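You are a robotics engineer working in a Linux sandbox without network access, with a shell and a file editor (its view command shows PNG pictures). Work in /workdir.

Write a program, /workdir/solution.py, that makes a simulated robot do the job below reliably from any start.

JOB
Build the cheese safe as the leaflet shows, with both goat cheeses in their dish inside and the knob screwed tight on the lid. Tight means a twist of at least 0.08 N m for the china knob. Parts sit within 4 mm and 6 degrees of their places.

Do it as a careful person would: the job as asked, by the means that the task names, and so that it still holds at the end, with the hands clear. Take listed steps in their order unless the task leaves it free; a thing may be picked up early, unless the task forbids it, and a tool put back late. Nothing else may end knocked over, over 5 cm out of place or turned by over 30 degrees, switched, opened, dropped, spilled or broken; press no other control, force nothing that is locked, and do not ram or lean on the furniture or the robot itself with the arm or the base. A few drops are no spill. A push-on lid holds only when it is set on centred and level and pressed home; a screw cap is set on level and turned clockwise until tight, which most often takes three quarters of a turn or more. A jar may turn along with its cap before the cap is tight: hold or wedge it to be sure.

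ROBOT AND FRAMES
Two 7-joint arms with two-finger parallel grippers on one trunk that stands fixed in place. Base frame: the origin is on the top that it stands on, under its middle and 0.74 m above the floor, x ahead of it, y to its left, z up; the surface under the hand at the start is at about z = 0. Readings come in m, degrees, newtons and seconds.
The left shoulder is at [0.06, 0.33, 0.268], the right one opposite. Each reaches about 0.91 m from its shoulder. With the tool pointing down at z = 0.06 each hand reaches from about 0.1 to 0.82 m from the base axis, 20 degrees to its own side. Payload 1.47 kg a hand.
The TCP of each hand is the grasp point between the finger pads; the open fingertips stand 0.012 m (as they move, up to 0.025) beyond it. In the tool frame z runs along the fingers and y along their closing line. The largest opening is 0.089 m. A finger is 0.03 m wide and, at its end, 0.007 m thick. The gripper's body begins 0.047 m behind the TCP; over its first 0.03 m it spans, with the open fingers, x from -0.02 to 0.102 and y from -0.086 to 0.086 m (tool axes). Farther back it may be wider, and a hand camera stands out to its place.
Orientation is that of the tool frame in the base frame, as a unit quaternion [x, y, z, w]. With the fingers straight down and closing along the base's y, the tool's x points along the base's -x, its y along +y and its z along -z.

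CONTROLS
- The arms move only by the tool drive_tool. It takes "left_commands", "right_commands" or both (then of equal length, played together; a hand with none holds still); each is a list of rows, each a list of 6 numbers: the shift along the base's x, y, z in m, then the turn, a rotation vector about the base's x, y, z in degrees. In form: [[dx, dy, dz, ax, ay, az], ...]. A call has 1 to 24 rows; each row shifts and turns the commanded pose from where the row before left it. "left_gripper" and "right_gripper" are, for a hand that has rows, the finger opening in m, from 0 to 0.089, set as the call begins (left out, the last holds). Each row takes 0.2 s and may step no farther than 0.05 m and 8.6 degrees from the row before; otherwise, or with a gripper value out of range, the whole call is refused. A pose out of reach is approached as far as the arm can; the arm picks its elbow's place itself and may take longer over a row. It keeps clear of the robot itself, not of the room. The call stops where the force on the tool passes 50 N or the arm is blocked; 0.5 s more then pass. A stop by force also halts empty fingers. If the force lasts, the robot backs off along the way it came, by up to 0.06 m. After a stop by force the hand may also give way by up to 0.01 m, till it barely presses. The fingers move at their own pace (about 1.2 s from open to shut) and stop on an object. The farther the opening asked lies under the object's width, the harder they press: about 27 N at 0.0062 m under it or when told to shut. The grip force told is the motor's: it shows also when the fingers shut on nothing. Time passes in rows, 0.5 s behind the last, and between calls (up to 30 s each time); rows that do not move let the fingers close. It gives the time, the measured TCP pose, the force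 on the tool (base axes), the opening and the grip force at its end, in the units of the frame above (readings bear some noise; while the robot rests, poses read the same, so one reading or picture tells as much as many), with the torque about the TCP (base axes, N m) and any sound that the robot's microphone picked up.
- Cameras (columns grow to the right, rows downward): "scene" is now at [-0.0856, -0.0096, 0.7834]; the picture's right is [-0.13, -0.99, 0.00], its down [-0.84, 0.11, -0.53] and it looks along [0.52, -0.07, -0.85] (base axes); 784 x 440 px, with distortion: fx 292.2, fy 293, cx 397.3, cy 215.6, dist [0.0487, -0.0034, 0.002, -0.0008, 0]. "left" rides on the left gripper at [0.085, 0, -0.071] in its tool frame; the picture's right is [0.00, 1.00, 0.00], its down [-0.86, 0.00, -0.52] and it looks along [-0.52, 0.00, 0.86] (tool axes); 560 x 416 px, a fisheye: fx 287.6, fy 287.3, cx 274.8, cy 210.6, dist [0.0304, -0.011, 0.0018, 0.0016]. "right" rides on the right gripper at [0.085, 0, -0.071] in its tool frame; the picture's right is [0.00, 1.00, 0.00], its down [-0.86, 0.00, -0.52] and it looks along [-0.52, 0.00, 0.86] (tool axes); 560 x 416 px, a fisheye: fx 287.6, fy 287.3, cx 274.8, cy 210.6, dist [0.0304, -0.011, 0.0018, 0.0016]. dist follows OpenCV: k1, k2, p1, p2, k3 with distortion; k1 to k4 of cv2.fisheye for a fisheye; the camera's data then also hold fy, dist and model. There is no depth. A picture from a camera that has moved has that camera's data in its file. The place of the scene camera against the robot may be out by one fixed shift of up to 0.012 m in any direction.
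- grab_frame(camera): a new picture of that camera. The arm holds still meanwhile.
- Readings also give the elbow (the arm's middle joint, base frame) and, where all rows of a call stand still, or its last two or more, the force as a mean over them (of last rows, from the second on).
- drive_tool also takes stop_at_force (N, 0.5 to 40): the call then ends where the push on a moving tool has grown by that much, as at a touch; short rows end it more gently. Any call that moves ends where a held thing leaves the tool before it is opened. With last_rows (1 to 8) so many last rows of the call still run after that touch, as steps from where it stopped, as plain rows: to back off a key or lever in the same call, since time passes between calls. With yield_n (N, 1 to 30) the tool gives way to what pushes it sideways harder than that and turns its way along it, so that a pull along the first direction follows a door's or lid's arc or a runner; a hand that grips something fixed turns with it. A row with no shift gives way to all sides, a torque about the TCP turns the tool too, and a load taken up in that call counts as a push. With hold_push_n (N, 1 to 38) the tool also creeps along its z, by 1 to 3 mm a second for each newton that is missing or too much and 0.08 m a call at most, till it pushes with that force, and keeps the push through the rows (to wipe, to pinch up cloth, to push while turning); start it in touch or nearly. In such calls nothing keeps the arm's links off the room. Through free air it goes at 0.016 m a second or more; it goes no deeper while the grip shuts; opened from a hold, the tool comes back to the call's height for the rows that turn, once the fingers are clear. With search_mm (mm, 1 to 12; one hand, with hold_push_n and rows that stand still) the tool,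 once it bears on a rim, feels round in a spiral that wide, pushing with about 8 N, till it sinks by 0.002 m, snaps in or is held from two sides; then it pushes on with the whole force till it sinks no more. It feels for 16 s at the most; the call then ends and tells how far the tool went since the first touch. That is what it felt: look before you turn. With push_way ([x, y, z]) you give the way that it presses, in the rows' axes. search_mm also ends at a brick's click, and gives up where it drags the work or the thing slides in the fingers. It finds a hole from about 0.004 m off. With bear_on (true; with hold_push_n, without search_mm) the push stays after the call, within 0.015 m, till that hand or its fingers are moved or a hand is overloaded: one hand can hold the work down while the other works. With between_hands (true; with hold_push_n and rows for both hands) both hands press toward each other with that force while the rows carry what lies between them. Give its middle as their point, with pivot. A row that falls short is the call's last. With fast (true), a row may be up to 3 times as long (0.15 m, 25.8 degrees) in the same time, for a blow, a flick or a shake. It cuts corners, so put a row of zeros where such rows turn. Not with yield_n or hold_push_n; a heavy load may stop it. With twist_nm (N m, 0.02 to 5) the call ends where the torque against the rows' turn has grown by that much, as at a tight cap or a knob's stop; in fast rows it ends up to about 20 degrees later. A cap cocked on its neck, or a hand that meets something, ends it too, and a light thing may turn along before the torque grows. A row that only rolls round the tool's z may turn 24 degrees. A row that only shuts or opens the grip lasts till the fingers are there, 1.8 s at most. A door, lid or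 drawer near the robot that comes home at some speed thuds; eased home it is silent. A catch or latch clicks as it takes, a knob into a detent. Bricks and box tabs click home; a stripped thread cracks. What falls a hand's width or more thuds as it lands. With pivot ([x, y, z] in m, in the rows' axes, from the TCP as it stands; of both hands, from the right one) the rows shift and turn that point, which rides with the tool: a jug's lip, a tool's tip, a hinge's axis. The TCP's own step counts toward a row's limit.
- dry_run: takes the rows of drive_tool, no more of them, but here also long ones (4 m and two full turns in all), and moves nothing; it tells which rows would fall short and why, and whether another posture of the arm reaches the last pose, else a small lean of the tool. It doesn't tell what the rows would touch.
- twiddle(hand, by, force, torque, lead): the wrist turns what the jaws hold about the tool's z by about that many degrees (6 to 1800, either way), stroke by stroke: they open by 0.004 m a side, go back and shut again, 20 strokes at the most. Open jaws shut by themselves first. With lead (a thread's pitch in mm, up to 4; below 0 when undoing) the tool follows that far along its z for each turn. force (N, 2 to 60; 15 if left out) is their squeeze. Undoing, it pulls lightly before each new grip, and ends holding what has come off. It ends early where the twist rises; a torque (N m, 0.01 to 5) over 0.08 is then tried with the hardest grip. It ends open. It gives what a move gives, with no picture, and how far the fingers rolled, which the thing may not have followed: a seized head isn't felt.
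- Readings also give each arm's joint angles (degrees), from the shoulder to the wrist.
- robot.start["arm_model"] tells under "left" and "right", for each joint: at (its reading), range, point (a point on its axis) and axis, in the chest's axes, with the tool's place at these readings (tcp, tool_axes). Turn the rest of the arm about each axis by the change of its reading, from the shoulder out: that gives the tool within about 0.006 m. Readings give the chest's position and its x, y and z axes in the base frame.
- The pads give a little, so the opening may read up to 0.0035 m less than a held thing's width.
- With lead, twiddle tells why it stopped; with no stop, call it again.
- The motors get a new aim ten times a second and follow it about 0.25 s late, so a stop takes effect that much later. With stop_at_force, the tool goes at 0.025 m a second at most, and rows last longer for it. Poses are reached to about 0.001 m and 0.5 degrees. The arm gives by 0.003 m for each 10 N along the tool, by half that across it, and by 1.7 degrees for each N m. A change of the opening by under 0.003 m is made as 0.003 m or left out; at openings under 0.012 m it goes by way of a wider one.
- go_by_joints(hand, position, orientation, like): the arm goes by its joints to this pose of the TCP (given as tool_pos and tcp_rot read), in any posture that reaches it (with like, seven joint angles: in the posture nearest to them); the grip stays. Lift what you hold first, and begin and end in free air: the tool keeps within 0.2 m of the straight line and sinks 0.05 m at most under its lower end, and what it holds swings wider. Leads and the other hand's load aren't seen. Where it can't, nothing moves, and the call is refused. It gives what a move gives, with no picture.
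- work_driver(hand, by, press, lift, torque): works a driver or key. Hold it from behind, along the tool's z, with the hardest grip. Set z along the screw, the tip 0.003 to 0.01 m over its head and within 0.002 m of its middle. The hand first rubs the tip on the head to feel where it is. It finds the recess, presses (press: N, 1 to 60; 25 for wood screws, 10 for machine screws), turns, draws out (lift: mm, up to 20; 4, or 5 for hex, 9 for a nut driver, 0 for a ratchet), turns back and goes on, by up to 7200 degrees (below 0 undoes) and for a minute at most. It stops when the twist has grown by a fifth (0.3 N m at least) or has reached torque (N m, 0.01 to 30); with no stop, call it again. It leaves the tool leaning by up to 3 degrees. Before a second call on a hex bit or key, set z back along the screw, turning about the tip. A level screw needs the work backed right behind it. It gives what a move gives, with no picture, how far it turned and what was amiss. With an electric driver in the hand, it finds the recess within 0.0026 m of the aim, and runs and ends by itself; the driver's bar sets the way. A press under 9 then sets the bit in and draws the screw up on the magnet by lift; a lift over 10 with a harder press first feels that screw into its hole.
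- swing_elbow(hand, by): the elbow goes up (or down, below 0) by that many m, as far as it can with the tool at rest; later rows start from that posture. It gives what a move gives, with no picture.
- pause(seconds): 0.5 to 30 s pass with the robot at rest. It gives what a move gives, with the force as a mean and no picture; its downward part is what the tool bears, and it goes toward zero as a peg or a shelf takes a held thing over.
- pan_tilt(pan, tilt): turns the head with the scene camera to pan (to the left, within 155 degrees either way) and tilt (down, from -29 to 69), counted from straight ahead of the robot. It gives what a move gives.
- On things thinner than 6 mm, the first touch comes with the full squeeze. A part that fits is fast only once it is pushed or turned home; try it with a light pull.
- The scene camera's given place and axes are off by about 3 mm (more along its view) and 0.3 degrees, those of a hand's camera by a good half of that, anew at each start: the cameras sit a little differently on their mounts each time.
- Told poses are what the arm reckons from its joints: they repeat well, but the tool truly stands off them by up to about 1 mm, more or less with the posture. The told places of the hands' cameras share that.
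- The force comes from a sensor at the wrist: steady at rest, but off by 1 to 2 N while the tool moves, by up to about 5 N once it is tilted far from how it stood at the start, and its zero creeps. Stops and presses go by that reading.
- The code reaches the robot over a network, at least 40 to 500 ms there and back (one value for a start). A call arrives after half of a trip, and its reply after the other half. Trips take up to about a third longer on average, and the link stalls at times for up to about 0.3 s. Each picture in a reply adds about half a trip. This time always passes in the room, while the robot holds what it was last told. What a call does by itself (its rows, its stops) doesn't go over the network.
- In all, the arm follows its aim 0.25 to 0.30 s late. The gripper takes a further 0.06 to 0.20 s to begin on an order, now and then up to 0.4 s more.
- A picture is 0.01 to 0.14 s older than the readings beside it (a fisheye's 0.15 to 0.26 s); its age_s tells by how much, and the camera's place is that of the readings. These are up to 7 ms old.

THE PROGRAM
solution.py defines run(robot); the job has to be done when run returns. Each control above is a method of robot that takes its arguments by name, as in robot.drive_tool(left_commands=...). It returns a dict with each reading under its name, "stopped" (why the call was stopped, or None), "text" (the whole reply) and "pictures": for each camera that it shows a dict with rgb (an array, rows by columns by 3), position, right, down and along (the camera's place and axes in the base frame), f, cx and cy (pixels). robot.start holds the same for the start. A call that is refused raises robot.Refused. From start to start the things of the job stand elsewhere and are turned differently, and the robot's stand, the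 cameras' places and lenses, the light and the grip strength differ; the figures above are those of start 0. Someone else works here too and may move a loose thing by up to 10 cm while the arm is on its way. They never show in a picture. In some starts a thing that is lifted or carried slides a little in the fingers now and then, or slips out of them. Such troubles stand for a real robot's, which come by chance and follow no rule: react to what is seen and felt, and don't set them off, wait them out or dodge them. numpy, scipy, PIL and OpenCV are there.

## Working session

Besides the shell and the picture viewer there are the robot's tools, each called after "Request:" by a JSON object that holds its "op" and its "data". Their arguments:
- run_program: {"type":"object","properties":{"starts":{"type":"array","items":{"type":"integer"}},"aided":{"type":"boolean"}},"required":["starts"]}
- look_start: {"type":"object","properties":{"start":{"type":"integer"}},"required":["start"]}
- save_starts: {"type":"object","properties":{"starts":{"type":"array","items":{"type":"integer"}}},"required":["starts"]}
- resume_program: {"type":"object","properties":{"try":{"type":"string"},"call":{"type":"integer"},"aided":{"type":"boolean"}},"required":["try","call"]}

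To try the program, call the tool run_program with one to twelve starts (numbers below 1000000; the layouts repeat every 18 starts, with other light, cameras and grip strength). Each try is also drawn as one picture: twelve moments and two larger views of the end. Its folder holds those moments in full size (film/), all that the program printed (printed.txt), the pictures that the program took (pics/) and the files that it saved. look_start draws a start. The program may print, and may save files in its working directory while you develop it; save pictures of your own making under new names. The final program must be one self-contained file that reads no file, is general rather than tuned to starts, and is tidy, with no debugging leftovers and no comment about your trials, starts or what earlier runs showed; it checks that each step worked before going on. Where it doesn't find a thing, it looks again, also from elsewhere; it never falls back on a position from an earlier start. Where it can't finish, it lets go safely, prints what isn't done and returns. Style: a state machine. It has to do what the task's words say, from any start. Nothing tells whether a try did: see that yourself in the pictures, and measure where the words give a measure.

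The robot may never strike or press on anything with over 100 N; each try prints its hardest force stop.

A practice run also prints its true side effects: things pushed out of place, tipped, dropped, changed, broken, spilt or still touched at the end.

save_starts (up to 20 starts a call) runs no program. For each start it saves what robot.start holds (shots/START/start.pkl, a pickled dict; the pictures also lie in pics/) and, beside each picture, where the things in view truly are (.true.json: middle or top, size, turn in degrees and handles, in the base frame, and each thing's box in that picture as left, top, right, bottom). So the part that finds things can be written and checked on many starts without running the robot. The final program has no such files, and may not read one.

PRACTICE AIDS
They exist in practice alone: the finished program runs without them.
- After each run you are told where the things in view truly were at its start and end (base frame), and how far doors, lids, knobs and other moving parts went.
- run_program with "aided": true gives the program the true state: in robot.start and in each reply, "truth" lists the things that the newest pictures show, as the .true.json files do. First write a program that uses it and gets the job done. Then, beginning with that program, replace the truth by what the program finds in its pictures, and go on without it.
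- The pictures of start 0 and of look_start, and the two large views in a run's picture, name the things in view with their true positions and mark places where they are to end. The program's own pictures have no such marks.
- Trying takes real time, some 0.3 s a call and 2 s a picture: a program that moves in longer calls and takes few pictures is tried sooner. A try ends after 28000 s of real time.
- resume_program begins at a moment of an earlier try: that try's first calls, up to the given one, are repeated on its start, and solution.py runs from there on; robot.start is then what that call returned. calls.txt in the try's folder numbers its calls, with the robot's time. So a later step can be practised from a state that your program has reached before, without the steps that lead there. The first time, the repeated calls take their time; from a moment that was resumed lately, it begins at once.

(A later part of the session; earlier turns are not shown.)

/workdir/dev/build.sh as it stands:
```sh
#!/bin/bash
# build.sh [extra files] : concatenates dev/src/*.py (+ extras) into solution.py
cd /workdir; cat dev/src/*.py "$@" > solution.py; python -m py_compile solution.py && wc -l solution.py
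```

```bash
cd /workdir; cat dev/src/f_arm.py dev/src/g_plan.py dev/src/gz_fallen.py
```

```text
# ---------------------------------------------------------------- an arm

def camera_pose(data):
    axes = np.array([data["right"], data["down"], data["along"]]).T
    return frame(data["position"], Rotation.from_matrix(axes).as_matrix())


class Arm:
    """One arm: where it is told to be (aim), where it is (pose), and what it feels and sees."""

    STILL = np.zeros(6)

    def __init__(self, robot, side):
        self.robot, self.side, self.shoulder = robot, side, SHOULDERS[side]
        self.outward = np.sign(self.shoulder[1])
        self.call(robot.pause, seconds=0.5)
        self.aim, self.parked, self.calibrated, self.beyond = self.pose, False, False, []
        data = robot.grab_frame(camera=side)["pictures"][side]
        self.told_mount = self.mount = inverse(self.pose) @ camera_pose(data)

    def call(self, control, **arguments):
        try:
            reply = control(**arguments)
        except self.robot.Refused as refusal:
            raise Trouble(f"a move was refused ({refusal})") from refusal
        rotation = Rotation.from_quat(reply[f"{self.side}_tcp_rot"]).as_matrix()
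        self.pose = frame(reply[f"{self.side}_tool_pos"], rotation)
        self.lift = reply[f"{self.side}_force"][2]
        self.width, self.squeeze = reply[f"{self.side}_grip_width"], reply[f"{self.side}_grasp_force"]
        return reply

    def look(self):
        data = self.robot.grab_frame(camera=self.side)["pictures"][self.side]
        self.pose = camera_pose(data) @ inverse(self.told_mount)
        return Picture(data, self.pose, self.mount, self.width)

    def drive(self, rows, opening=None, guard=None):
        """Plays rows. With a guard (N) it may end at a touch, and tells whether it did."""
        options = {} if guard is None else {"stop_at_force": guard}
        if opening is not None:
            options[f"{self.side}_gripper"] = float(opening * MM)
        self.parked = False
        for first in range(0, len(rows), 24):
            batch = np.array(rows[first:first + 24])
            reply = self.call(self.robot.drive_tool, **{f"{self.side}_commands": batch.tolist()}, **options)
            if reply["stopped"]:
                self.aim = self.pose
                if "left the tool" in reply["stopped"]:
                    raise Slipped(reply["stopped"])
                if guard is None:
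                    raise Trouble(reply["stopped"])
                return True
            for row in batch:
                self.aim = moved(self.aim, row)
            if not near(self.pose, self.aim, *((2, 1.5) if "out of reach" in reply["text"] else (12, 6))):
                self.beyond.append(self.aim)
                self.aim = self.pose
                raise OutOfReach(f"the {self.side} hand did not get where it was sent")
        return False

    def follow(self, poses, step=30, rest=3, **options):
        """Goes through the poses in steps of so many mm, and comes to rest."""
        rows = []
        for start, end in zip([self.aim, *poses], poses):
            distance, angle = apart(start, end)
            count = int(np.ceil(max(distance / (step * MM), angle / 8.4) - 1e-3))
            rows += [difference(start, end) / max(count, 1)] * count
        return self.drive(rows + [self.STILL] * rest, **options)

    def steer(self, pose, **options):
        """Goes to a pose in free air and makes up for what it misses it by; tells whether it touched something."""
        for _ in range(3):
            if self.follow([pose], **options):
                return True
            self.aim = moved(self.aim, 0.7 * difference(self.aim, self.pose))
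            if near(self.pose, pose, 1, 0.5):
                break
        return False

    def grip(self, opening):
        for _ in range(2):
            with suppress(Slipped):
                return self.drive([self.STILL] * 2, opening)

    def feel(self, distance, limit):
        """Goes down so many mm, one at a time, till the tool is borne up by that force."""
        for _ in range(round(distance)):
            if self.lift > limit:
                break
            self.drive([np.array([0, 0, -MM, 0, 0, 0]), self.STILL])

    def reaches(self, poses):
        rows = [difference(start, end).tolist() for start, end in zip([self.aim, *poses], poses)]
        try:
            return "fall short" not in self.robot.dry_run(**{f"{self.side}_commands": rows})["text"]
        except self.robot.Refused:
            return False

    def unwind(self, pose):
        """Goes by its joints to a pose in free air, into its plain posture."""
        self.call(self.robot.go_by_joints, hand=self.side, position=pose[:3, 3].tolist(),
                  orientation=Rotation.from_matrix(pose[:3, :3]).as_quat().tolist(),
                  like=[float(-self.outward * self.polar(pose)[1]), 0, 0, 100, 0, 80, 0])
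        self.aim = pose

    def prepare(self, pose):
        """Makes sure that it can go on to a pose nearby, if need be in another posture."""
        if not self.reaches([pose]):
            self.unwind(self.aim)
            if not self.reaches([pose]):
                self.beyond.append(pose)
                raise OutOfReach(f"the {self.side} hand cannot reach its goal")

    def twiddle(self, **arguments):
        reply = self.call(self.robot.twiddle, hand=self.side, **arguments)
        self.aim = self.pose
        return reply

    def polar(self, pose):
        """A tool pose as radius and bearing from the shoulder, height, yaw from that bearing, and lean."""
        x, y = pose[:2, 3] - self.shoulder
        bearing = np.degrees(np.arctan2(y, x))
        lean = unit(np.cross(pose[:3, 2], UP)) * (180 - tilt(pose))
        yaw = heading(turn(*-lean) @ pose @ DOWN)
        return np.r_[np.hypot(x, y), bearing, pose[2, 3], (yaw - bearing) % 360, apply(turn(z=-yaw), lean)[:2]]

    def unpolar(self, radius, bearing, height, yaw=180, *lean):
        return shift(*self.shoulder, height) @ turn(z=bearing) @ shift(radius) @ turn(z=yaw) @ turn(*lean) @ DOWN


# ---------------------------------------------------------------- planning

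CLEARANCE = 30 * MM
HOLDERS = [box((300, 0, 0), (2000, 2000, 50))]      # holders and clips stand about this high


@dataclass
class Job:
    """What a hand is to do with one thing."""
    thing: Thing
    pose: np.ndarray        # the thing's pose; of those that look the same, the one that goes with the grip
    way: list               # the tool's poses from where it comes to the thing till it shuts on it
    grip: np.ndarray        # the tool's pose in the thing's frame once it holds it
    opening: float          # how many mm the fingers are open on the way to it and from it
    penalty: float          # how much poorer this hold is than the best
    deed: Enum = None       # the state that does the work, if the thing is not to be gripped
    arm: Arm = None
    goal: np.ndarray = None
    place: int = None       # None where the thing is only set down
    depth: float = 0        # how many mm it sinks in at the goal
    rounds: int = 0         # how often it has failed to go in
    origin: np.ndarray = None       # where the thing was taken from, as long as it may be put back there

    def tools(self):
        """The way, following the thing as it was last seen."""
        return [self.thing.pose @ inverse(self.pose) @ tool for tool in self.way]

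    def boxes(self):
        """The hand with its load, in the tool's frame."""
        return hand_boxes(self.opening * MM) + placed(inverse(self.grip), self.thing.kind.shape.boxes)


def backed_off(tool, rise):
    """A tool's pose, raised by a way that begins square to the fingers' closing line."""
    way = unit(UP - tool[2, 1] * tool[:3, 1])
    aside = way[:2] * min(rise / max(way[2], 0.2), 45 * MM)
    return shift(*aside, rise) @ tool


def cleared(pose, boxes, obstacles):
    """The pose, raised till the boxes that ride on it are well clear of the obstacles."""
    while (lack := CLEARANCE - gap(placed(pose, boxes), obstacles)) > 0 and pose[2, 3] < 0.45:
        pose = shift(z=np.clip(lack, 5 * MM, CLEARANCE)) @ pose
    return pose


def route(arm, start, end, boxes, obstacles):
    """Poses that lead up from the start, out from the trunk and round the shoulder, to over the end."""
    keys = [arm.polar(pose) for pose in (start, start, end, end)]
    for key, pose in ((keys[1], start), (keys[2], end)):
        key[:2] = arm.polar(shift(max(pose[0, 3], 0.29), pose[1, 3]) @ DOWN)[:2]
    line = [keys[0]]
    for first, second in zip(keys, keys[1:]):
        radius, bearing, _, yaw, *lean = second - first
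        length = np.hypot(radius, np.radians(bearing) * max(first[0], second[0]))
        count = np.ceil(max(length / 0.04, (abs(bearing + yaw) + np.linalg.norm(lean)) / 13) - 1e-3)
        line += list(np.linspace(first, second, int(count) + 1)[1:])
    line = np.array(line)
    heights = [cleared(arm.unpolar(*point), boxes, obstacles + HOLDERS)[2, 3] for point in line]
    heights = maximum_filter1d(heights, 3)
    line[:, 2] = np.minimum(np.maximum.accumulate(heights), np.maximum.accumulate(heights[::-1])[::-1])
    return [arm.unpolar(*point) for point in line]


def thinned(path):
    return [path[k] for k in np.unique(np.linspace(0, len(path) - 1, 10).round().astype(int))]


def grips(thing, exact=False):
    """The ways of gripping a thing as it is; with exact, only those that serve for putting it in."""
    kind = thing.kind
    holds = ((0, 0, kind.reach, 18), (1, 7, 4, 18), (1, -7, 4, 18), (2, 0, kind.reach, 9), (3, 0, 0, 18),
             (3, 7, 0, 18), (3, -7, 0, 18), (4, 0, 1, 8))
    for yaw, pitch, (penalty, aside, reach, spare) in product(range(0, 360, kind.ways), range(-150, 151, 15), holds):
        grip = (shift(z=kind.pinch * MM) @ turn(z=yaw) @ DOWN @ turn(y=pitch)
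                @ shift(aside * MM, 0, reach * MM - fingertip(kind.width * MM)))
        for pose in kind.flips(thing.pose):
            if not exact or (max(abs(pitch), abs(aside), tilt(pose) - 5) <= kind.aslant):
                yield Job(thing, pose, [pose @ grip], grip, kind.width + spare, penalty)


def strain(arm, tool):
    """How awkward a tool pose is for an arm; infinite if it is plainly out of reach."""
    lean = 180 - tilt(tool)
    wrist, other = (np.linalg.norm(tool[:2, 3] - 0.27 * tool[:2, 2] - arm.shoulder * (1, side)) for side in (1, -1))
    yaw = abs(arm.polar(tool)[3] - 180)
    if lean > 62 or yaw > 165 or not 0.2 < wrist < 0.73 or any(near(tool, pose, 15, 10) for pose in arm.beyond):
        return np.inf
    cramp = 50 * max(0.24 - wrist, 0) + 30 * max(wrist - 0.6, 0) + 60 * max(0.23 - other, 0)
    return lean / 12 + (yaw / 130) ** 2 + 2 * wrist + cramp


def has_room(world, job, tools, pose):
    """Whether the hand, open or shut, is free in these poses, with the job's thing in that one."""
    kind, opening = job.thing.kind, job.opening * MM
    others = world.obstacles(job.thing) + TABLE + TRUNK
    fingers = finger_boxes(opening) + finger_boxes(kind.width * MM)
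    return all(gap(placed(tool, fingers), others) > 1.4 * MM
               and gap(placed(tool, body_boxes(opening)), others + placed(pose, kind.shape.boxes)) > 6 * MM
               for tool in tools)


def can_take(world, job):
    return has_room(world, job, job.way + [backed_off(job.way[0], rise) for rise in (0.03, 0.07)], job.pose)


def can_put(world, job):
    """Whether there is room at the goal; a thing that is only set down needs some for itself."""
    room = gap(placed(job.goal, job.thing.kind.shape.boxes), world.obstacles(job.thing) + TRUNK)
    return (job.place is not None or room > 12 * MM) and has_room(world, job, [job.goal @ job.grip], job.goal)


def jobs(world, arms, holds, goals=None):
    """The holds that an arm can take, and bring to one of the goals if there are any; the easiest first."""
    order = counter()
    queue = [(hold.penalty + max(strain(arm, tool) for tool in hold.way), next(order), replace(hold, arm=arm))
             for arm, hold in product(arms, holds)]
    heapify(queue)
    while queue and queue[0][0] < np.inf:
        cost, _, job = heappop(queue)
        if not (can_take if job.goal is None else can_put)(world, job):
            continue
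        if goals is None or job.goal is not None:
            yield job
            continue
        for place, goal in goals:
            onward = replace(job, goal=goal, place=place, depth=0 if place is None else job.thing.kind.depth)
            heappush(queue, (cost + strain(job.arm, goal @ job.grip), next(order), onward))


def landmark(pose):
    """A key that is the same for poses that are all but the same."""
    return tuple(np.round(np.r_[pose[:3, 3] / (2 * MM), pose[:3, :3].ravel() * 20]).astype(int))


def free_spots(world, thing, arms):
    """For each arm the roomiest spots on the table near the thing, where it can be gripped anew."""
    others, spots = world.without(thing).obstacles() + TRUNK, []
    for x, y in product(np.arange(0.14, 0.5, 0.03), np.arange(-0.55, 0.43, 0.03)):
        room = gap([box((x / MM, y / MM, 20), (30, 30, 40))], others)
        if room > 20 * MM and np.linalg.norm(thing.middle()[:2] - (x, y)) > 0.01:
            spots.append((0.05 * apart(shift(x, y), thing.pose)[0] - min(room, 0.07), x, y))
    chosen = set()
    for arm in arms:
        near = [(x, y) for _, x, y in sorted(spots) if 0.27 < np.linalg.norm((x, y) - arm.shoulder) < 0.65]
        chosen.update(near[:1] + [spot for spot in near if np.linalg.norm(np.subtract(spot, near[0])) > 0.1][:1])
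    return sorted(chosen)


def set_downs(kind, spots, rest):
    """The goals at which a thing rests like this on one of the spots."""
    rest = shift(z=-Thing(kind, rest).heights().min()) @ rest
    spins = range(0, 360, kind.ways) if tilt(rest) > 1 else (0,)
    return [(None, shift(x, y) @ turn(z=yaw) @ rest @ turn(z=spin))
            for (x, y), yaw, spin in product(spots, range(0, 360, 30), spins)]


# ---------------------------------------------------------------- a panel that has fallen over
#
# Lying flat it is too wide for the fingers. Where there is room under an edge, they pinch that edge.
# Else it is dragged to the side of a board or of the base, and is rolled up against that till it stands.

DRAG_STEP, DRAG_TURN = 12 * MM, 7.5


def sides(panel):
    """Frames on a panel's four edges, each with z up the panel, and its height and width from there."""
    length = np.ptp(panel.kind.shape.hull[:, 0])
    for k, (height, width) in enumerate(2 * [(0.095, length), (length, 0.095)]):
        yield shift(z=0.0475) @ turn(y=90 * k) @ shift(z=-height / 2), height, width


def pinches(panel):
    """The ways of pinching a leaning panel's upper edge aslant; it comes into line as that edge is raised."""
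    for own, height, width in sides(panel):
        hinge = panel.pose @ own
        hinge = hinge @ turn(z=180 * (hinge[2, 1] < 0))
        lean = np.degrees(np.arctan2(hinge[2, 1], hinge[2, 2]))
        if abs(hinge[2, 0]) > 0.45 or lean > 95:
            continue
        spots = np.linspace(-1, 1, 5) * (width / 2 - 15 * MM)
        for final, depth, along, yaw in product(np.unique(np.minimum(lean, (30, 45, 55))), (14, 9, 6), spots, (0, 180)):
            slant, raised = np.radians(lean - final), hinge @ turn(x=final - lean)
            span = (6 + depth * np.sin(slant)) / np.cos(slant)
            tool = shift(z=fingertip(0) - depth * MM) @ turn(z=yaw) @ DOWN
            way = [hinge @ shift(along, -3 * MM, height) @ turn(x=final - lean) @ shift(y=span / 2 * MM) @ tool,
                   raised @ shift(along, 0, height) @ tool]
            penalty = (14 - depth) / 3 + abs(along) / 0.02 + 6 * slant ** 2
            for pose in panel.kind.flips(panel.pose) if slant < 0.9 else ():
                yield Job(panel, pose, way, inverse(raised @ inverse(hinge) @ pose) @ way[1], span + 8, penalty)


def all_holds(thing):
    return [*grips(thing), *(pinches(thing) if thing.kind in PANELS else ())]


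def upper_side(panel):
    return panel.pose[:3, 1] * np.copysign(1, panel.pose[2, 1])


def footprint(panel):
    """The frame on the table under a panel's middle, with x along its length once it lies flat."""
    normal = upper_side(panel)
    levelled = turn(*unit(np.cross(normal, UP)) * np.degrees(np.arccos(min(normal[2], 1)))) @ panel.pose
    return shift(*panel.middle()[:2]) @ turn(z=heading(levelled))


def berths(world, panel):
    """The spots where a panel can lie against a wall: its footprint, and its hinge (y off the wall) and height."""
    for thing, k in product(world.all(BOARD) + world.all(BASE), range(4)):
        half = thing.kind.shape.hull.max(0)
        wall = shift(*thing.pose[:2, 3]) @ turn(z=heading(thing.pose) + 90 * k) @ shift(y=half[1 - k % 2])
        for x in apply(inverse(wall), panel.middle())[0] + np.arange(-1, 1, 0.02):
            for quarter, (_, height, _) in enumerate(islice(sides(panel), 2)):
                if abs(x) < half[k % 2] - 30 * MM:
                    yield wall @ shift(x, height / 2 + 5 * MM) @ turn(z=90 * quarter), wall @ shift(x), height


def roll(height, angle):
    """Where a fingertip is from a panel's hinge, out and up, as it rolls the panel up by this angle."""
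    cos, sin = np.cos(np.radians(angle)), np.sin(np.radians(angle))
    return np.array([height * cos + 5.3 * MM * sin, height * sin])


def erections(world, arms, panel, hinge, height):
    """The ways of rolling a panel up that lies at a berth, if a hand can then take it."""
    own = next(own for own, tall, _ in sides(panel) if np.isclose(tall, height))
    standing = Thing(panel.kind, hinge @ shift(y=4 * MM) @ inverse(own))
    behind = apply(inverse(hinge), corners(panel.boxes()))[:, 1].max() + 7 * MM
    spots = [roll(behind, 0)] + [roll(height, angle) for angle in (30, 60, 90)]
    ways = [[hinge @ shift(0, out + 5 * MM, up + 2.5 * MM + fingertip(0)) @ turn(z=yaw) @ DOWN for out, up in spots]
            for yaw in (0, 180)]
    holds = [Job(panel, panel.pose, way, np.eye(4), 0, 0, State.ERECT) for way in ways]
    return holds if any(jobs(world, arms, holds)) and any(jobs(world.without(panel), arms, grips(standing))) else []


def slides(world, panel, ends):
    """Paths of footprints that lead a panel over the table to one of the ends, the shortest first.

    It keeps off all things, save that it may slide off those that it lies on.
    """
    start, others = footprint(panel), world.without(panel).obstacles() + TRUNK
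    length = np.ptp(panel.kind.shape.hull[:, 0]) / MM
    outline = [box((0, 0, 0), (length, 95, 2000)), box((0, 0, 565), (100, 100, 1000))]

    def pose_at(x, y, turns):
        return shift(x * DRAG_STEP, y * DRAG_STEP) @ start @ turn(z=turns * DRAG_TURN)

    def cell_of(x, y, turns):
        return round(x), round(y), round(turns) % round(180 / DRAG_TURN)

    gates = {}
    for end in ends:
        gate = difference(start, shift(*end[1][:3, 1] * DRAG_STEP) @ end[0])
        gates.setdefault(cell_of(*gate[:2] / DRAG_STEP, gate[5] / DRAG_TURN), end)
    order, done, rooms = counter(), set(), {}
    queue = [(0, next(order), [(0, 0, 0)], -np.inf)]
    while queue:
        cost, _, path, need = heappop(queue)
        cell, pose = cell_of(*path[-1]), pose_at(*path[-1])
        if cell in done or not (0.05 < pose[0, 3] < 0.6 and abs(pose[1, 3]) < 0.55):
            continue
        if cell not in rooms:
            rooms[cell] = gaps(placed(pose, outline), others)
        if (rooms[cell] < need).any():
            continue
        done.add(cell)
        if cell in gates:
            yield [pose_at(*point) for point in path], gates[cell]
        need = np.minimum(np.maximum(need, rooms[cell] - 2 * MM), 2 * MM)
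        for step in product((-1, 0, 1), repeat=3):
            point = tuple(np.add(path[-1], step))
            if any(step[:2]) and cell_of(*point) not in done:
                heappush(queue, (cost + np.hypot(*step[:2]) + 0.4 * abs(step[2]), next(order), path + [point], need))


def drags(panel, path):
    """The ways of dragging a panel along a path or a part of it; fingers that are wide apart turn it best."""
    normal = upper_side(panel)
    downhill = np.degrees(np.arctan2(normal[1], normal[0])) - heading(path[0])
    presses = [(76, 0, 0, 0)] + [(20, x, y, 4 + np.hypot(x, y) / 25) for x, y in product((-25, 0, 25), repeat=2)]
    for (opening, x, y, penalty), yaw in product(presses, range(0, 360, 30)):
        across = np.radians(yaw - downhill)
        if abs(np.sin(across)) * opening * np.hypot(*normal[:2]) < 5:
            spot = apply(path[0], np.array([x, y, 0]) * MM)
            level = (normal @ (panel.middle() - spot) + 3 * MM + 17 * MM * np.hypot(*normal[:2])) / normal[2]
            tool = shift(x * MM, y * MM, level + 3 * MM + fingertip(opening * MM)) @ turn(z=yaw) @ DOWN
            for stop in range(len(path), min(len(path) - 1, 3), -4):
                way = [pose @ tool for pose in path[:stop]]
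                yield Job(panel, panel.pose, way, np.eye(4), opening, penalty + len(path) - stop, State.DRAG)


def rescues(world, arms, panel):
    """Sets of holds for a panel that no hand can grip: to roll it up where it lies, or to drag it to a berth."""
    if panel.middle()[2] > 50 * MM or upper_side(panel)[2] < 0.6:
        return
    here, others, ends = footprint(panel), world.without(panel), []
    for spot, hinge, height in berths(world, panel):
        lying = Thing(panel.kind, spot @ shift(0, 0.0475, 3 * MM) @ LYING)
        if gap(lying.boxes(), others.obstacles() + TRUNK) > 2 * MM:
            ends.append((spot, hinge, height, lying))
            along, off, _ = apply(inverse(hinge), panel.middle()) - (0, height / 2, 0)
            if (panel.heights().max() < 10 * MM and abs(along) < 15 * MM and abs(off) < 25 * MM
                    and apart(BOARD.likeness(spot, here), here)[1] < 18):
                yield erections(world, arms, panel, hinge, height)
    paths = (path + [BOARD.likeness(spot, path[-1])] for path, (spot, hinge, height, lying) in slides(world, panel, ends)
             if erections(others, arms, lying, hinge, height))
    for path in islice(paths, 6):
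        yield list(drags(panel, path))
```

```bash
cd /workdir; cat dev/src/h_machine.py
```

```text
# ---------------------------------------------------------------- the state machine

class State(Enum):
    SURVEY = auto()         # look over the table and find all things
    CHOOSE = auto()         # pick the next part, the hand and the grip
    APPROACH = auto()       # bring the open fingers round the part
    DRAG = auto()           # slide a fallen panel along the table
    ERECT = auto()          # roll a fallen panel up till it stands
    GRASP = auto()          # shut the fingers and lift the part
    CARRY = auto()          # take it over its goal
    ALIGN = auto()          # see how part and goal lie to each other
    INSERT = auto()         # feel it into its place
    SCREW = auto()          # turn the knob tight
    RELEASE = auto()        # let go and see that it sits right
    RECOVER = auto()        # after trouble: get the hand free
    FINISH = auto()         # hands clear, and report


# Where each hand's camera surveys the table from: x, y and the tool's yaw.
VIEWPOINTS = {"right": ((0.32, -0.46, 170), (0.38, -0.40, 140), (0.33, -0.28, 180), (0.40, -0.20, 215),
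                        (0.33, -0.08, 190), (0.26, -0.02, 235)),
              "left": ((0.33, 0.36, 180), (0.33, 0.28, 235), (0.33, 0.17, 180), (0.40, 0.08, 140),
                       (0.28, -0.05, 165), (0.26, -0.16, 130))}


@dataclass
class Stage:
    """A stretch of the way down into a place. Heights are in mm over the goal."""
    top: float
    bottom: float
    passed: float           # under this height it is through
    force: float            # the push at which it gives up, in N
    lean: np.ndarray = field(default_factory=lambda: np.eye(4))
    hinge: float = None     # where along a panel (mm) it is already caught in a groove


def stages(world, job):
    """A panel goes in aslant, one end after the other; other parts go straight."""
    kind, depth = job.thing.kind, job.depth
    if kind in PANELS and not depth:
        return [Stage(12, -20, np.inf, 5)]
    if depth < 15:
        return [Stage(depth + 3, -6, 2.5 if depth else np.inf, 1.5)]
    seat = Stage(3, -6, 6, 4)
    if depth < 50:
        return [Stage(depth + 3, depth - 7, depth - 5, 3 if kind is POST else 1.1), seat]
    end = kind.shape.hull[:, 0].max() / MM
    mouth = inverse(job.goal) @ kind.likeness(world.pose_of(job.place, depth), job.goal)
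    seen, meant = world.posts_at(job.place, depth)
    spread = (abs(seen[1] - seen[0]) - abs(meant[1] - meant[0])) / MM - 2.5 * (job.rounds % 2)
    first, second = (mouth @ shift(x * MM) @ turn(y=np.degrees(5 / end))
                     for x in (min(spread / 2 - 1.7, 0), max(1.5 - spread / 2, 0)))
    return [Stage(depth + 8, depth, depth + 1.2, 1.1, first),
            Stage(depth - 1, depth - 10, depth - 8.8, 1.1, second, end), seat]


def search_offsets(job, stage):
    """Where to try, beside the aim: a spiral, or for a panel to and fro across its grooves."""
    kind = job.thing.kind
    if kind not in PANELS:
        spacing = (0.55 + 0.2 * job.rounds) * kind.play * MM
        return [turn(z=angle) @ shift(spacing * np.sqrt(count)) @ turn(z=-angle)
                for count, angle in enumerate(137.5 * np.arange(9) + 60 * job.rounds)]
    across = (-1) ** job.rounds * (0.7 + 0.15 * job.rounds) * np.array([0, 1, -1, 2, -2, 3, -3])
    if stage.hinge is None:
        return [shift(y=y * MM) for y in across]
    hinge = shift(stage.hinge * MM)
    return [hinge @ turn(z=np.degrees(y / 2 / stage.hinge)) @ inverse(hinge) for y in across]


class Builder:
    MOST_TROUBLES, MOST_JOBS, MOST_ROUNDS, MOST_SURVEYS = 15, 45, 4, 4

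    def __init__(self, robot):
        self.arms = [Arm(robot, side) for side in ("right", "left")]
        self.world, self.job = World(), None
        self.holding = self.tight = False
        self.troubles = self.jobs_begun = self.idle_surveys = 0

    def run(self):
        state = State.SURVEY
        while state is not None:
            try:
                state = getattr(self, state.name.lower())()
            except Trouble as trouble:
                print(f"{state.name}: {trouble}")
                self.troubles += 1
                state = State.RECOVER if self.troubles < self.MOST_TROUBLES + 5 else State.FINISH

    # -- states

    def survey(self):
        world, pictures, self.job = self.world, [], None
        self.idle_surveys += 1
        if self.idle_surveys > self.MOST_SURVEYS:
            return State.FINISH
        elsewhere = shift(0.015 * (self.troubles % 3), 0.02 * ((self.troubles + 1) % 3 - 1), 0.44)
        for arm in sorted(self.arms, key=lambda arm: arm.parked):
            own = [self.view(arm, elsewhere @ shift(x, y) @ turn(z=yaw) @ DOWN @ turn(y=25) @ shift(-0.085, 0, 0.071))
                   for x, y, yaw in VIEWPOINTS[arm.side]]
            pictures += own if arm.calibrated else self.calibrate(arm, own)
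        take_stock(world, pictures)
        if not world.all(BASE) or not world.leaflet:
            raise Trouble(f"the {world.missing()[0].name} is not in sight")
        for place in PLACES:
            for thing in world.all(place.kind):
                if thing.place is None:
                    world.assign(thing)
        return State.CHOOSE

    def choose(self):
        world, places = self.world, self.world.open_places()
        self.jobs_begun += 1
        if self.jobs_begun > self.MOST_JOBS or self.troubles > self.MOST_TROUBLES or (self.tight and not places):
            return State.FINISH
        if not places:
            knob = world.all(KNOB)[0]
            self.job = self.plan(list(grips(knob, exact=True)), [(knob.place, pose) for pose in KNOB.turns(knob.pose)])
        else:
            kind = PLACES[places[0]].kind
            things = [thing for thing in world.all(kind) if thing.place is None]
            if not things:
                raise Trouble(f"a {kind.name} is not in sight")
            places = world.open_places(kind)
            goals = [(place, pose) for place in places for pose in kind.turns(world.pose_of(place))]
            in_the_way = [thing for thing in things if abs(thing.pose[2, 2]) < 0.85 or any(
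                gap(thing.boxes(), Thing(kind, world.pose_of(place)).boxes()) < 0 for place in places)]
            rest = [thing for thing in things if thing not in in_the_way]
            self.job = self.plan_for(in_the_way, goals) or self.plan_for(rest, goals)
        if self.job is None:
            raise Trouble("neither hand can get at the next part")
        self.job.thing.pose, self.idle_surveys = self.job.pose, 0
        return State.APPROACH

    def approach(self):
        job, arm, thing = self.job, self.job.arm, self.job.thing
        if thing.kind is LID:       # once it is in the hand it hides its place
            self.see_goal(self.view(arm, self.tool_at(110)))
        self.go(arm, self.over_thing(50), job.opening)
        self.see_part(arm.look(), STILL_THERE)
        if not near(thing.pose, job.pose, 15, 15):
            return State.CHOOSE
        arm.prepare(job.tools()[0])
        for room, least in ((6, STILL_THERE), (None, GONE)):
            if arm.steer(self.over_thing(room), step=4, guard=5):
                raise Trouble(f"the hand touched something on its way to the {thing.kind.name}")
            self.see_part(arm.look(), least)
        return job.deed or State.GRASP

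    def drag(self):
        job, arm = self.job, self.job.arm
        free, lowest, jams = arm.lift, 3 * MM + fingertip(job.opening * MM), 0
        self.world.forget(job.thing)
        for tool in job.way:
            with suppress(Slipped):
                height = arm.aim[2, 3] + MM * (arm.lift > free + 7)
                jams += arm.follow([shift(z=height - tool[2, 3]) @ tool], step=6, rest=2, guard=8)
                arm.feel((arm.aim[2, 3] - lowest) / MM, free + 3)
                if jams > 1 or arm.lift < free + 1.5:
                    break
        self.withdraw(arm)
        return State.SURVEY

    def erect(self):
        arm, (first, *_, last) = self.job.arm, self.job.way
        axes = np.array([unit((first - last)[:3, 3] * (1, 1, 0)), UP])
        away, height = axes @ (first - last)[:3, 3] * (1, -1)
        self.world.forget(self.job.thing)
        if not arm.follow([shift(*(height - away - 15 * MM) * axes[0]) @ arm.aim], step=2, guard=1.5):
            raise Trouble("the panel does not come up against its wall")
        # Only a fingertip that is all but on the table keeps its hold on the edge.
        arm.follow([shift(*2 * MM * axes[0]) @ arm.aim])
        arm.feel(6, arm.lift + 1.5)
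        arm.follow([shift(z=MM) @ arm.aim])
        arm.follow([shift(*-4 * MM * axes[0]) @ arm.aim])
        low = arm.pose[2, 3]
        for angle in range(10, 91, 10):
            if angle <= 50:
                slope = np.degrees(np.arcsin((arm.pose[2, 3] - low) / height))
                hinge = frame(arm.pose[:3, 3] - roll(height, slope) @ axes, first[:3, :3])
            way = [shift(*roll(height - 2.5 * MM, slope) @ axes) @ hinge for slope in (angle - 5, angle)]
            if arm.follow(way, rest=2, guard=12):
                break
        self.withdraw(arm)
        return State.SURVEY

    def grasp(self):
        job, arm, kind = self.job, self.job.arm, self.job.thing.kind
        way = job.tools()
        if arm.follow(way[:1], step=4, rest=2, guard=6):
            raise Trouble(f"the hand touched something at the {kind.name}")
        job.thing.pose = way[-1] @ inverse(job.grip)
        arm.grip(kind.closing)
        if way[1:]:
            arm.follow(way[1:], step=4)
        for extra in (0.6, 1.2):
            if kind is CHEESE and arm.squeeze < 2.5:
                arm.grip(job.opening)
                arm.grip(kind.closing - extra)
        if not self.holds():
            raise Trouble(f"the fingers did not shut on the {kind.name}")
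        if job.thing.place is not None:
            return State.SCREW
        self.holding, job.origin = True, job.thing.pose
        self.world.note_holder(job.thing)
        arm.follow([cleared(arm.aim, job.boxes(), self.world.obstacles(job.thing) + HOLDERS)], step=10)
        self.see_load(arm.look())
        return State.CARRY

    def carry(self):
        job, arm = self.job, self.job.arm
        self.travel(arm, self.tool_at(job.depth + 25), job.boxes(), self.world.obstacles(job.thing), step=25)
        self.see_load(arm.look())
        arm.prepare(self.tool_at(0))
        return State.ALIGN

    def align(self):
        job, arm = self.job, self.job.arm
        aside = shift(y=25 * MM * (job.depth > 50))     # a panel right over its place hides the far post
        if arm.steer(self.tool_at(job.depth + 20, aside), step=4, guard=4):
            raise Trouble(f"the {job.thing.kind.name} touched something on its way")
        picture = arm.look()
        self.see_load(picture)
        self.see_goal(picture)
        return State.INSERT

    def insert(self):
        job, arm, kind = self.job, self.job.arm, self.job.thing.kind
        free, found, way = arm.lift, np.eye(4), stages(self.world, job)
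        arm.follow([self.tool_at(job.depth + 15, way[0].lean)], step=8, rest=0)
        for stage in way:
            found = self.peck(stage, found, free)
            if found is None:
                break
        else:
            return State.SCREW if kind is KNOB and job.place is not None else State.RELEASE
        arm.follow([shift(z=(job.depth + 20 - self.height()) * MM) @ arm.aim], step=10)
        job.rounds += 1
        if job.rounds >= self.MOST_ROUNDS:
            raise Trouble(f"the {kind.name} does not go into its place")
        return State.ALIGN

    def screw(self):
        job, arm, world, self.holding = self.job, self.job.arm, self.world, False
        lid, top = world.supports(job.place)[0], self.tool_at(0)[2, 3]
        for turns in range(2, 14, 2):
            self.tight = "twist" in (arm.twiddle(by=720, force=15, torque=0.14, lead=1)["stopped"] or "")
            world.move(lid, shift(*(arm.pose - lid.pose)[:2, 3]) @ lid.pose)
            if self.tight:
                break
            # The lid has some play and follows the fingers, so they lead it over the middle of the base.
            spot = arm.pose[:2, 3] + np.clip((world.all(BASE)[0].pose - arm.pose)[:2, 3], -2 * MM, 2 * MM)
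            arm.steer(shift(*spot, top - min(turns * MM, THREAD)) @ turn(z=heading(arm.pose @ DOWN)) @ DOWN)
        job.goal = world.pose_of(job.place)
        return State.RELEASE

    def release(self):
        job, arm, thing = self.job, self.job.arm, self.job.thing
        # A panel that stands free is easily upset; fingers that stay close to it steady it.
        arm.grip(thing.kind.width + 7 if thing.kind in PANELS and not job.depth else job.opening)
        self.holding, thing.pose, thing.place = False, job.goal, job.place
        self.withdraw(arm)
        picture = arm.look()
        self.see_goal(picture)
        if thing.kind is KNOB and job.place is not None:
            self.see_knob_home(picture)
        elif self.see(thing, picture, STILL_THERE):
            self.world.assign(thing)
        else:
            thing.place = None
            raise Trouble(f"the {thing.kind.name} is not seen where it was put")
        if thing.place != job.place:
            raise Trouble(f"the {thing.kind.name} does not sit in its place")
        print(f"The {thing.kind.name} is {'set down' if job.place is None else 'in place'}.")
        return State.CHOOSE

    def recover(self):
        job = self.job
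        if self.holding and self.holds() and job.origin is not None:
            upright = tilt(job.origin) < 1 and job.origin[2, 3] > 5 * MM
            job.depth = upright * (11 if job.thing.kind is POST else 20 if job.thing.kind in PANELS else 0)
            job.goal, job.origin, job.place, job.rounds = job.origin, None, None, 0
            return State.CARRY
        if self.holding:
            self.let_go()
        elif job and len(job.way) > 1:
            job.arm.beyond.append(job.way[0])
        if job and not job.arm.parked:
            job.arm.grip(max(job.opening, job.arm.width / MM))
            self.withdraw(job.arm)
        return State.SURVEY if self.troubles <= self.MOST_TROUBLES else State.FINISH

    def finish(self):
        for arm in self.arms:
            try:
                if self.holding and arm is self.job.arm:
                    self.let_go()
                self.park(arm)
            except Trouble as trouble:
                print(f"FINISH: {trouble}")
        undone = [PLACES[place].kind.name + " not in place" for place in self.world.open_places()]
        undone += [] if self.tight else ["knob not screwed tight"]
        print("Not done: " + ", ".join(undone) if undone else "The cheese safe is built.")

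    # -- choosing

    def plan(self, holds, goals=None):
        """The easiest job that an arm can do, tried out without moving."""
        arms = list(self.arms)
        while first := next(jobs(self.world, arms, holds, goals), None):
            arm, beyond = first.arm, set()
            arms.remove(arm)
            self.use(arm)
            for job in jobs(self.world, [arm], holds, goals):
                pick, put = job.way[0], job.goal @ job.grip if goals else job.way[-1]
                if len(beyond) > 15:
                    break
                if beyond & {landmark(pick), landmark(put)}:
                    continue
                there = thinned(route(arm, arm.aim, backed_off(pick, 0.05), hand_boxes(job.opening * MM),
                                      self.world.obstacles()))
                onward = route(arm, job.way[-1], put, job.boxes(), self.world.obstacles(job.thing)) if goals else job.way
                if not arm.reaches(there + [pick]):
                    beyond.add(landmark(pick))
                elif not arm.reaches(there + [pick] + thinned(onward) + [put]):
                    beyond.add(landmark(put))
                else:
                    return job
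        return None

    def plan_regrip(self, thing):
        """A job that stands a thing up where it can be gripped better, or lays it where that can be done next."""
        spots, holds = free_spots(self.world, thing, self.arms), all_holds(thing)
        upright, sideways = (set_downs(thing.kind, spots, rest) for rest in (STANDING, turn(y=90)))
        if job := self.plan(holds, upright):
            return job
        for _ in range(12):
            job = self.plan(holds, sideways)
            if job is None or any(jobs(self.world.without(thing), self.arms, all_holds(replace(thing, pose=job.goal)), upright)):
                return job
            sideways = [goal for goal in sideways if not np.allclose(goal[1][:, 2:], job.goal[:, 2:], atol=1e-3)]
        return None

    def plan_for(self, things, goals):
        """A job that takes one of the things to a goal, or else one that brings that nearer."""
        offers = (holds for thing in things if thing.kind in PANELS for holds in rescues(self.world, self.arms, thing))
        return (self.plan([hold for thing in things for hold in grips(thing, exact=True)], goals)
                or next(filter(None, chain(map(self.plan_regrip, things), map(self.plan, offers))), None))

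    # -- looking

    def calibrate(self, arm, pictures):
        """Works out how the camera truly sits on the hand; gives the pictures anew, corrected for that."""
        arm.mount = mount_by_fingers(pictures)
        pictures = [picture.remounted(arm.mount) for picture in pictures]
        base = find_base(pictures)
        if base is not None:
            radius, bearing = arm.polar(base @ DOWN)[:2]
            close = [self.view(arm, arm.unpolar(radius, bearing, 0.2, yaw)) for yaw in (180, 290, 70)]
            arm.mount, arm.calibrated = mount_by_base(base, pictures + close), True
        return [picture.remounted(arm.mount) for picture in pictures]

    def see(self, thing, picture, least):
        """Measures a thing close up; False if it is in view but agrees with the picture by less than least."""
        wide, others = (8, 5, 3, 2, 1.5), self.world.without(thing)
        trials = [(0, (3, 2, 1.5), 0), (0, wide, 0.03)]
        if thing.kind in PANELS and thing.place is None:
            trials += [(along, wide, 0.08) for along in (-10, -5, 5, 10)]
        fits = [(*measure(others, replace(thing, pose=thing.pose @ shift(along * MM)), [picture], (3, 3, 0.3),
                          reaches=reaches), handicap) for along, reaches, handicap in trials]
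        pose, score, _ = max(fits, key=lambda entry: (entry[1] or 0) - entry[2])
        if score is not None and score >= STILL_THERE:
            self.world.move(thing, pose)
        return score is None or score >= least

    def see_part(self, picture, least):
        """Measures the part that is to be taken; if it is not there, it has to be sought anew."""
        thing = self.job.thing
        if not self.see(thing, picture, least):
            self.world.forget(thing)
            raise Trouble(f"the {thing.kind.name} is not where it was")

    def see_knob_home(self, picture):
        """Checks that the knob has gone down its thread; a twist alone could be a knob that is askew."""
        knob = self.job.thing
        top, knob.pose = self.job.goal, shift(z=-THREAD / 2) @ self.job.goal
        knob.pose = measure(self.world, knob, [picture], (0.2, 0.2, 4), reaches=(8, 5, 3, 2, 1.5))[0]
        self.tight &= top[2, 3] - knob.pose[2, 3] > THREAD / 2
        if not self.tight:
            raise Trouble("the knob is not screwed home")

    def see_goal(self, picture):
        """Measures the things that make up the goal, and moves the goal along with them."""
        job, world = self.job, self.world
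        if job.place is None:
            return
        before, supports = world.pose_of(job.place), world.supports(job.place)
        for things in (supports, world.all(BASE) + supports):
            if all([self.see(thing, picture, GONE) for thing in things][-len(supports):]):
                job.goal = world.pose_of(job.place) @ inverse(before) @ job.goal
                return
        raise Trouble(f"a {supports[0].kind.name} is not where it was")

    def see_load(self, picture):
        """Measures how the part sits in the fingers; it may have slid or turned in them."""
        job, kind, shape = self.job, self.job.thing.kind, self.job.thing.kind.shape
        if not self.holds():
            raise Trouble(f"the {kind.name} is no longer in the fingers")
        if kind in PANELS and not job.depth:    # it settles in the fingers as it is set down
            return
        known = picture.tool @ inverse(job.grip)
        if kind in PANELS:
            pose = fit_edge_on(shape, known, picture)
            if near(pose, known, 2.5, 1.2):
                pose = moved(known, difference(known, pose) / 2)
            pose = fit(shape, pose, [picture], (0, 0.5, 0, 0.2, 0, 0.2), about=picture.tool, reaches=(4, 2.5, 1.5))
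        else:
            pose = fit_held(shape, known, picture, 3 if kind is LID else 0.2)
        job.thing.pose, job.grip = pose, inverse(pose) @ picture.tool

    def holds(self):
        arm = self.job.arm
        return arm.squeeze > 1.5 and -4 < arm.width / MM - self.job.thing.kind.width < 2

    def over_thing(self, room):
        """The tool's pose with the fingertips so many mm over the part; for None, round it."""
        job = self.job
        tool = job.tools()[0]
        tips = corners(placed(tool, finger_boxes(job.thing.kind.width * MM)))[:, 2].min()
        return tool if room is None else backed_off(tool, max(job.thing.heights().max() + room * MM - tips, 0))

    def tool_at(self, height, offset=np.eye(4)):
        """The tool's pose with the load so many mm over its goal."""
        return shift(z=height * MM) @ self.job.goal @ offset @ self.job.grip

    def height(self):
        """How many mm the load is over its goal."""
        job = self.job
        return ((job.arm.pose @ inverse(job.grip))[2, 3] - job.goal[2, 3]) / MM

    # -- moves that several states use

    def peck(self, stage, start, free):
        """Tries spots round a start till the load gets through a stage, and gives that spot."""
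        arm, top = self.job.arm, stage.top
        for offset in search_offsets(self.job, stage):
            spot = start @ offset
            if arm.steer(self.tool_at(top, spot @ stage.lean), step=3, rest=2, guard=max(4, 2 * stage.force)):
                return spot if self.height() < stage.passed else None
            arm.feel(self.height() - stage.bottom, min(arm.lift, free + 0.7) + stage.force)
            if self.height() < stage.passed:
                return spot
            top = self.height() + 2.5
            arm.follow([shift(z=3 * MM) @ arm.aim], rest=0)
        return None

    def let_go(self):
        """Lowers what the hand still holds till it rests on something; where it then lies has to be seen."""
        job, self.holding = self.job, False
        self.world.forget(job.thing)
        if self.holds():
            job.arm.follow([shift(z=-0.2) @ job.arm.aim], step=3, guard=4)
            job.arm.grip(job.opening)

    def withdraw(self, arm):
        """Lifts the empty hand clear; where it cannot go straight up, it goes aslant."""
        rise = cleared(arm.aim, hand_boxes(arm.width), self.world.obstacles())[2, 3] - arm.aim[2, 3] + 20 * MM
        ways = [shift(x * rise, y * rise) @ backed_off(arm.aim, rise)
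                for x, y in ((0, 0), (0.4, 0), (0.2, 0.4), (0.2, -0.4))]
        way = next((way for way in ways if arm.reaches([way])), ways[0])
        for _ in range(2):
            with suppress(Slipped):
                return arm.follow([way], step=10)

    def use(self, arm):
        """Gets the other arm out of this one's way."""
        for other in self.arms:
            if other is not arm:
                self.park(other)

    def travel(self, arm, end, boxes, obstacles, **options):
        """Goes over all obstacles to above a pose; an arm that is in its own way first unwinds, high up."""
        for _ in range(2):
            path = route(arm, arm.aim, end, boxes, obstacles)
            with suppress(OutOfReach):
                if arm.reaches(thinned(path)):
                    return arm.follow(path, **options)
            radius, bearing, height, *attitude = arm.polar(arm.aim)
            arm.unwind(arm.unpolar(np.clip(radius, 0.33, 0.45), bearing, max(height, 0.33), *attitude))
        return arm.follow(route(arm, arm.aim, end, boxes, obstacles), **options)

    def go(self, arm, end, opening):
        """Takes the empty hand over all obstacles to a pose in free air."""
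        self.travel(arm, end, hand_boxes(max(arm.width, opening * MM)), self.world.obstacles(), opening=opening, rest=0)
        arm.follow([end], opening=opening)

    def park(self, arm):
        if not arm.parked:
            if 0.25 < arm.aim[2, 3] < 0.34:
                arm.follow([shift(z=0.34 - arm.aim[2, 3]) @ arm.aim], rest=0)
            self.go(arm, arm.unpolar(0.42, 68 * arm.outward, 0.35), WIDE_OPEN)
            arm.unwind(arm.aim)
            arm.parked = True

    def view(self, arm, pose):
        self.use(arm)
        self.go(arm, pose, WIDE_OPEN)
        return arm.look()


def run(robot):
    Builder(robot).run()
```

```bash
cd /workdir; dev/build.sh tmp/dbg.py tmp/drop.py
```

```text
2072 solution.py
```

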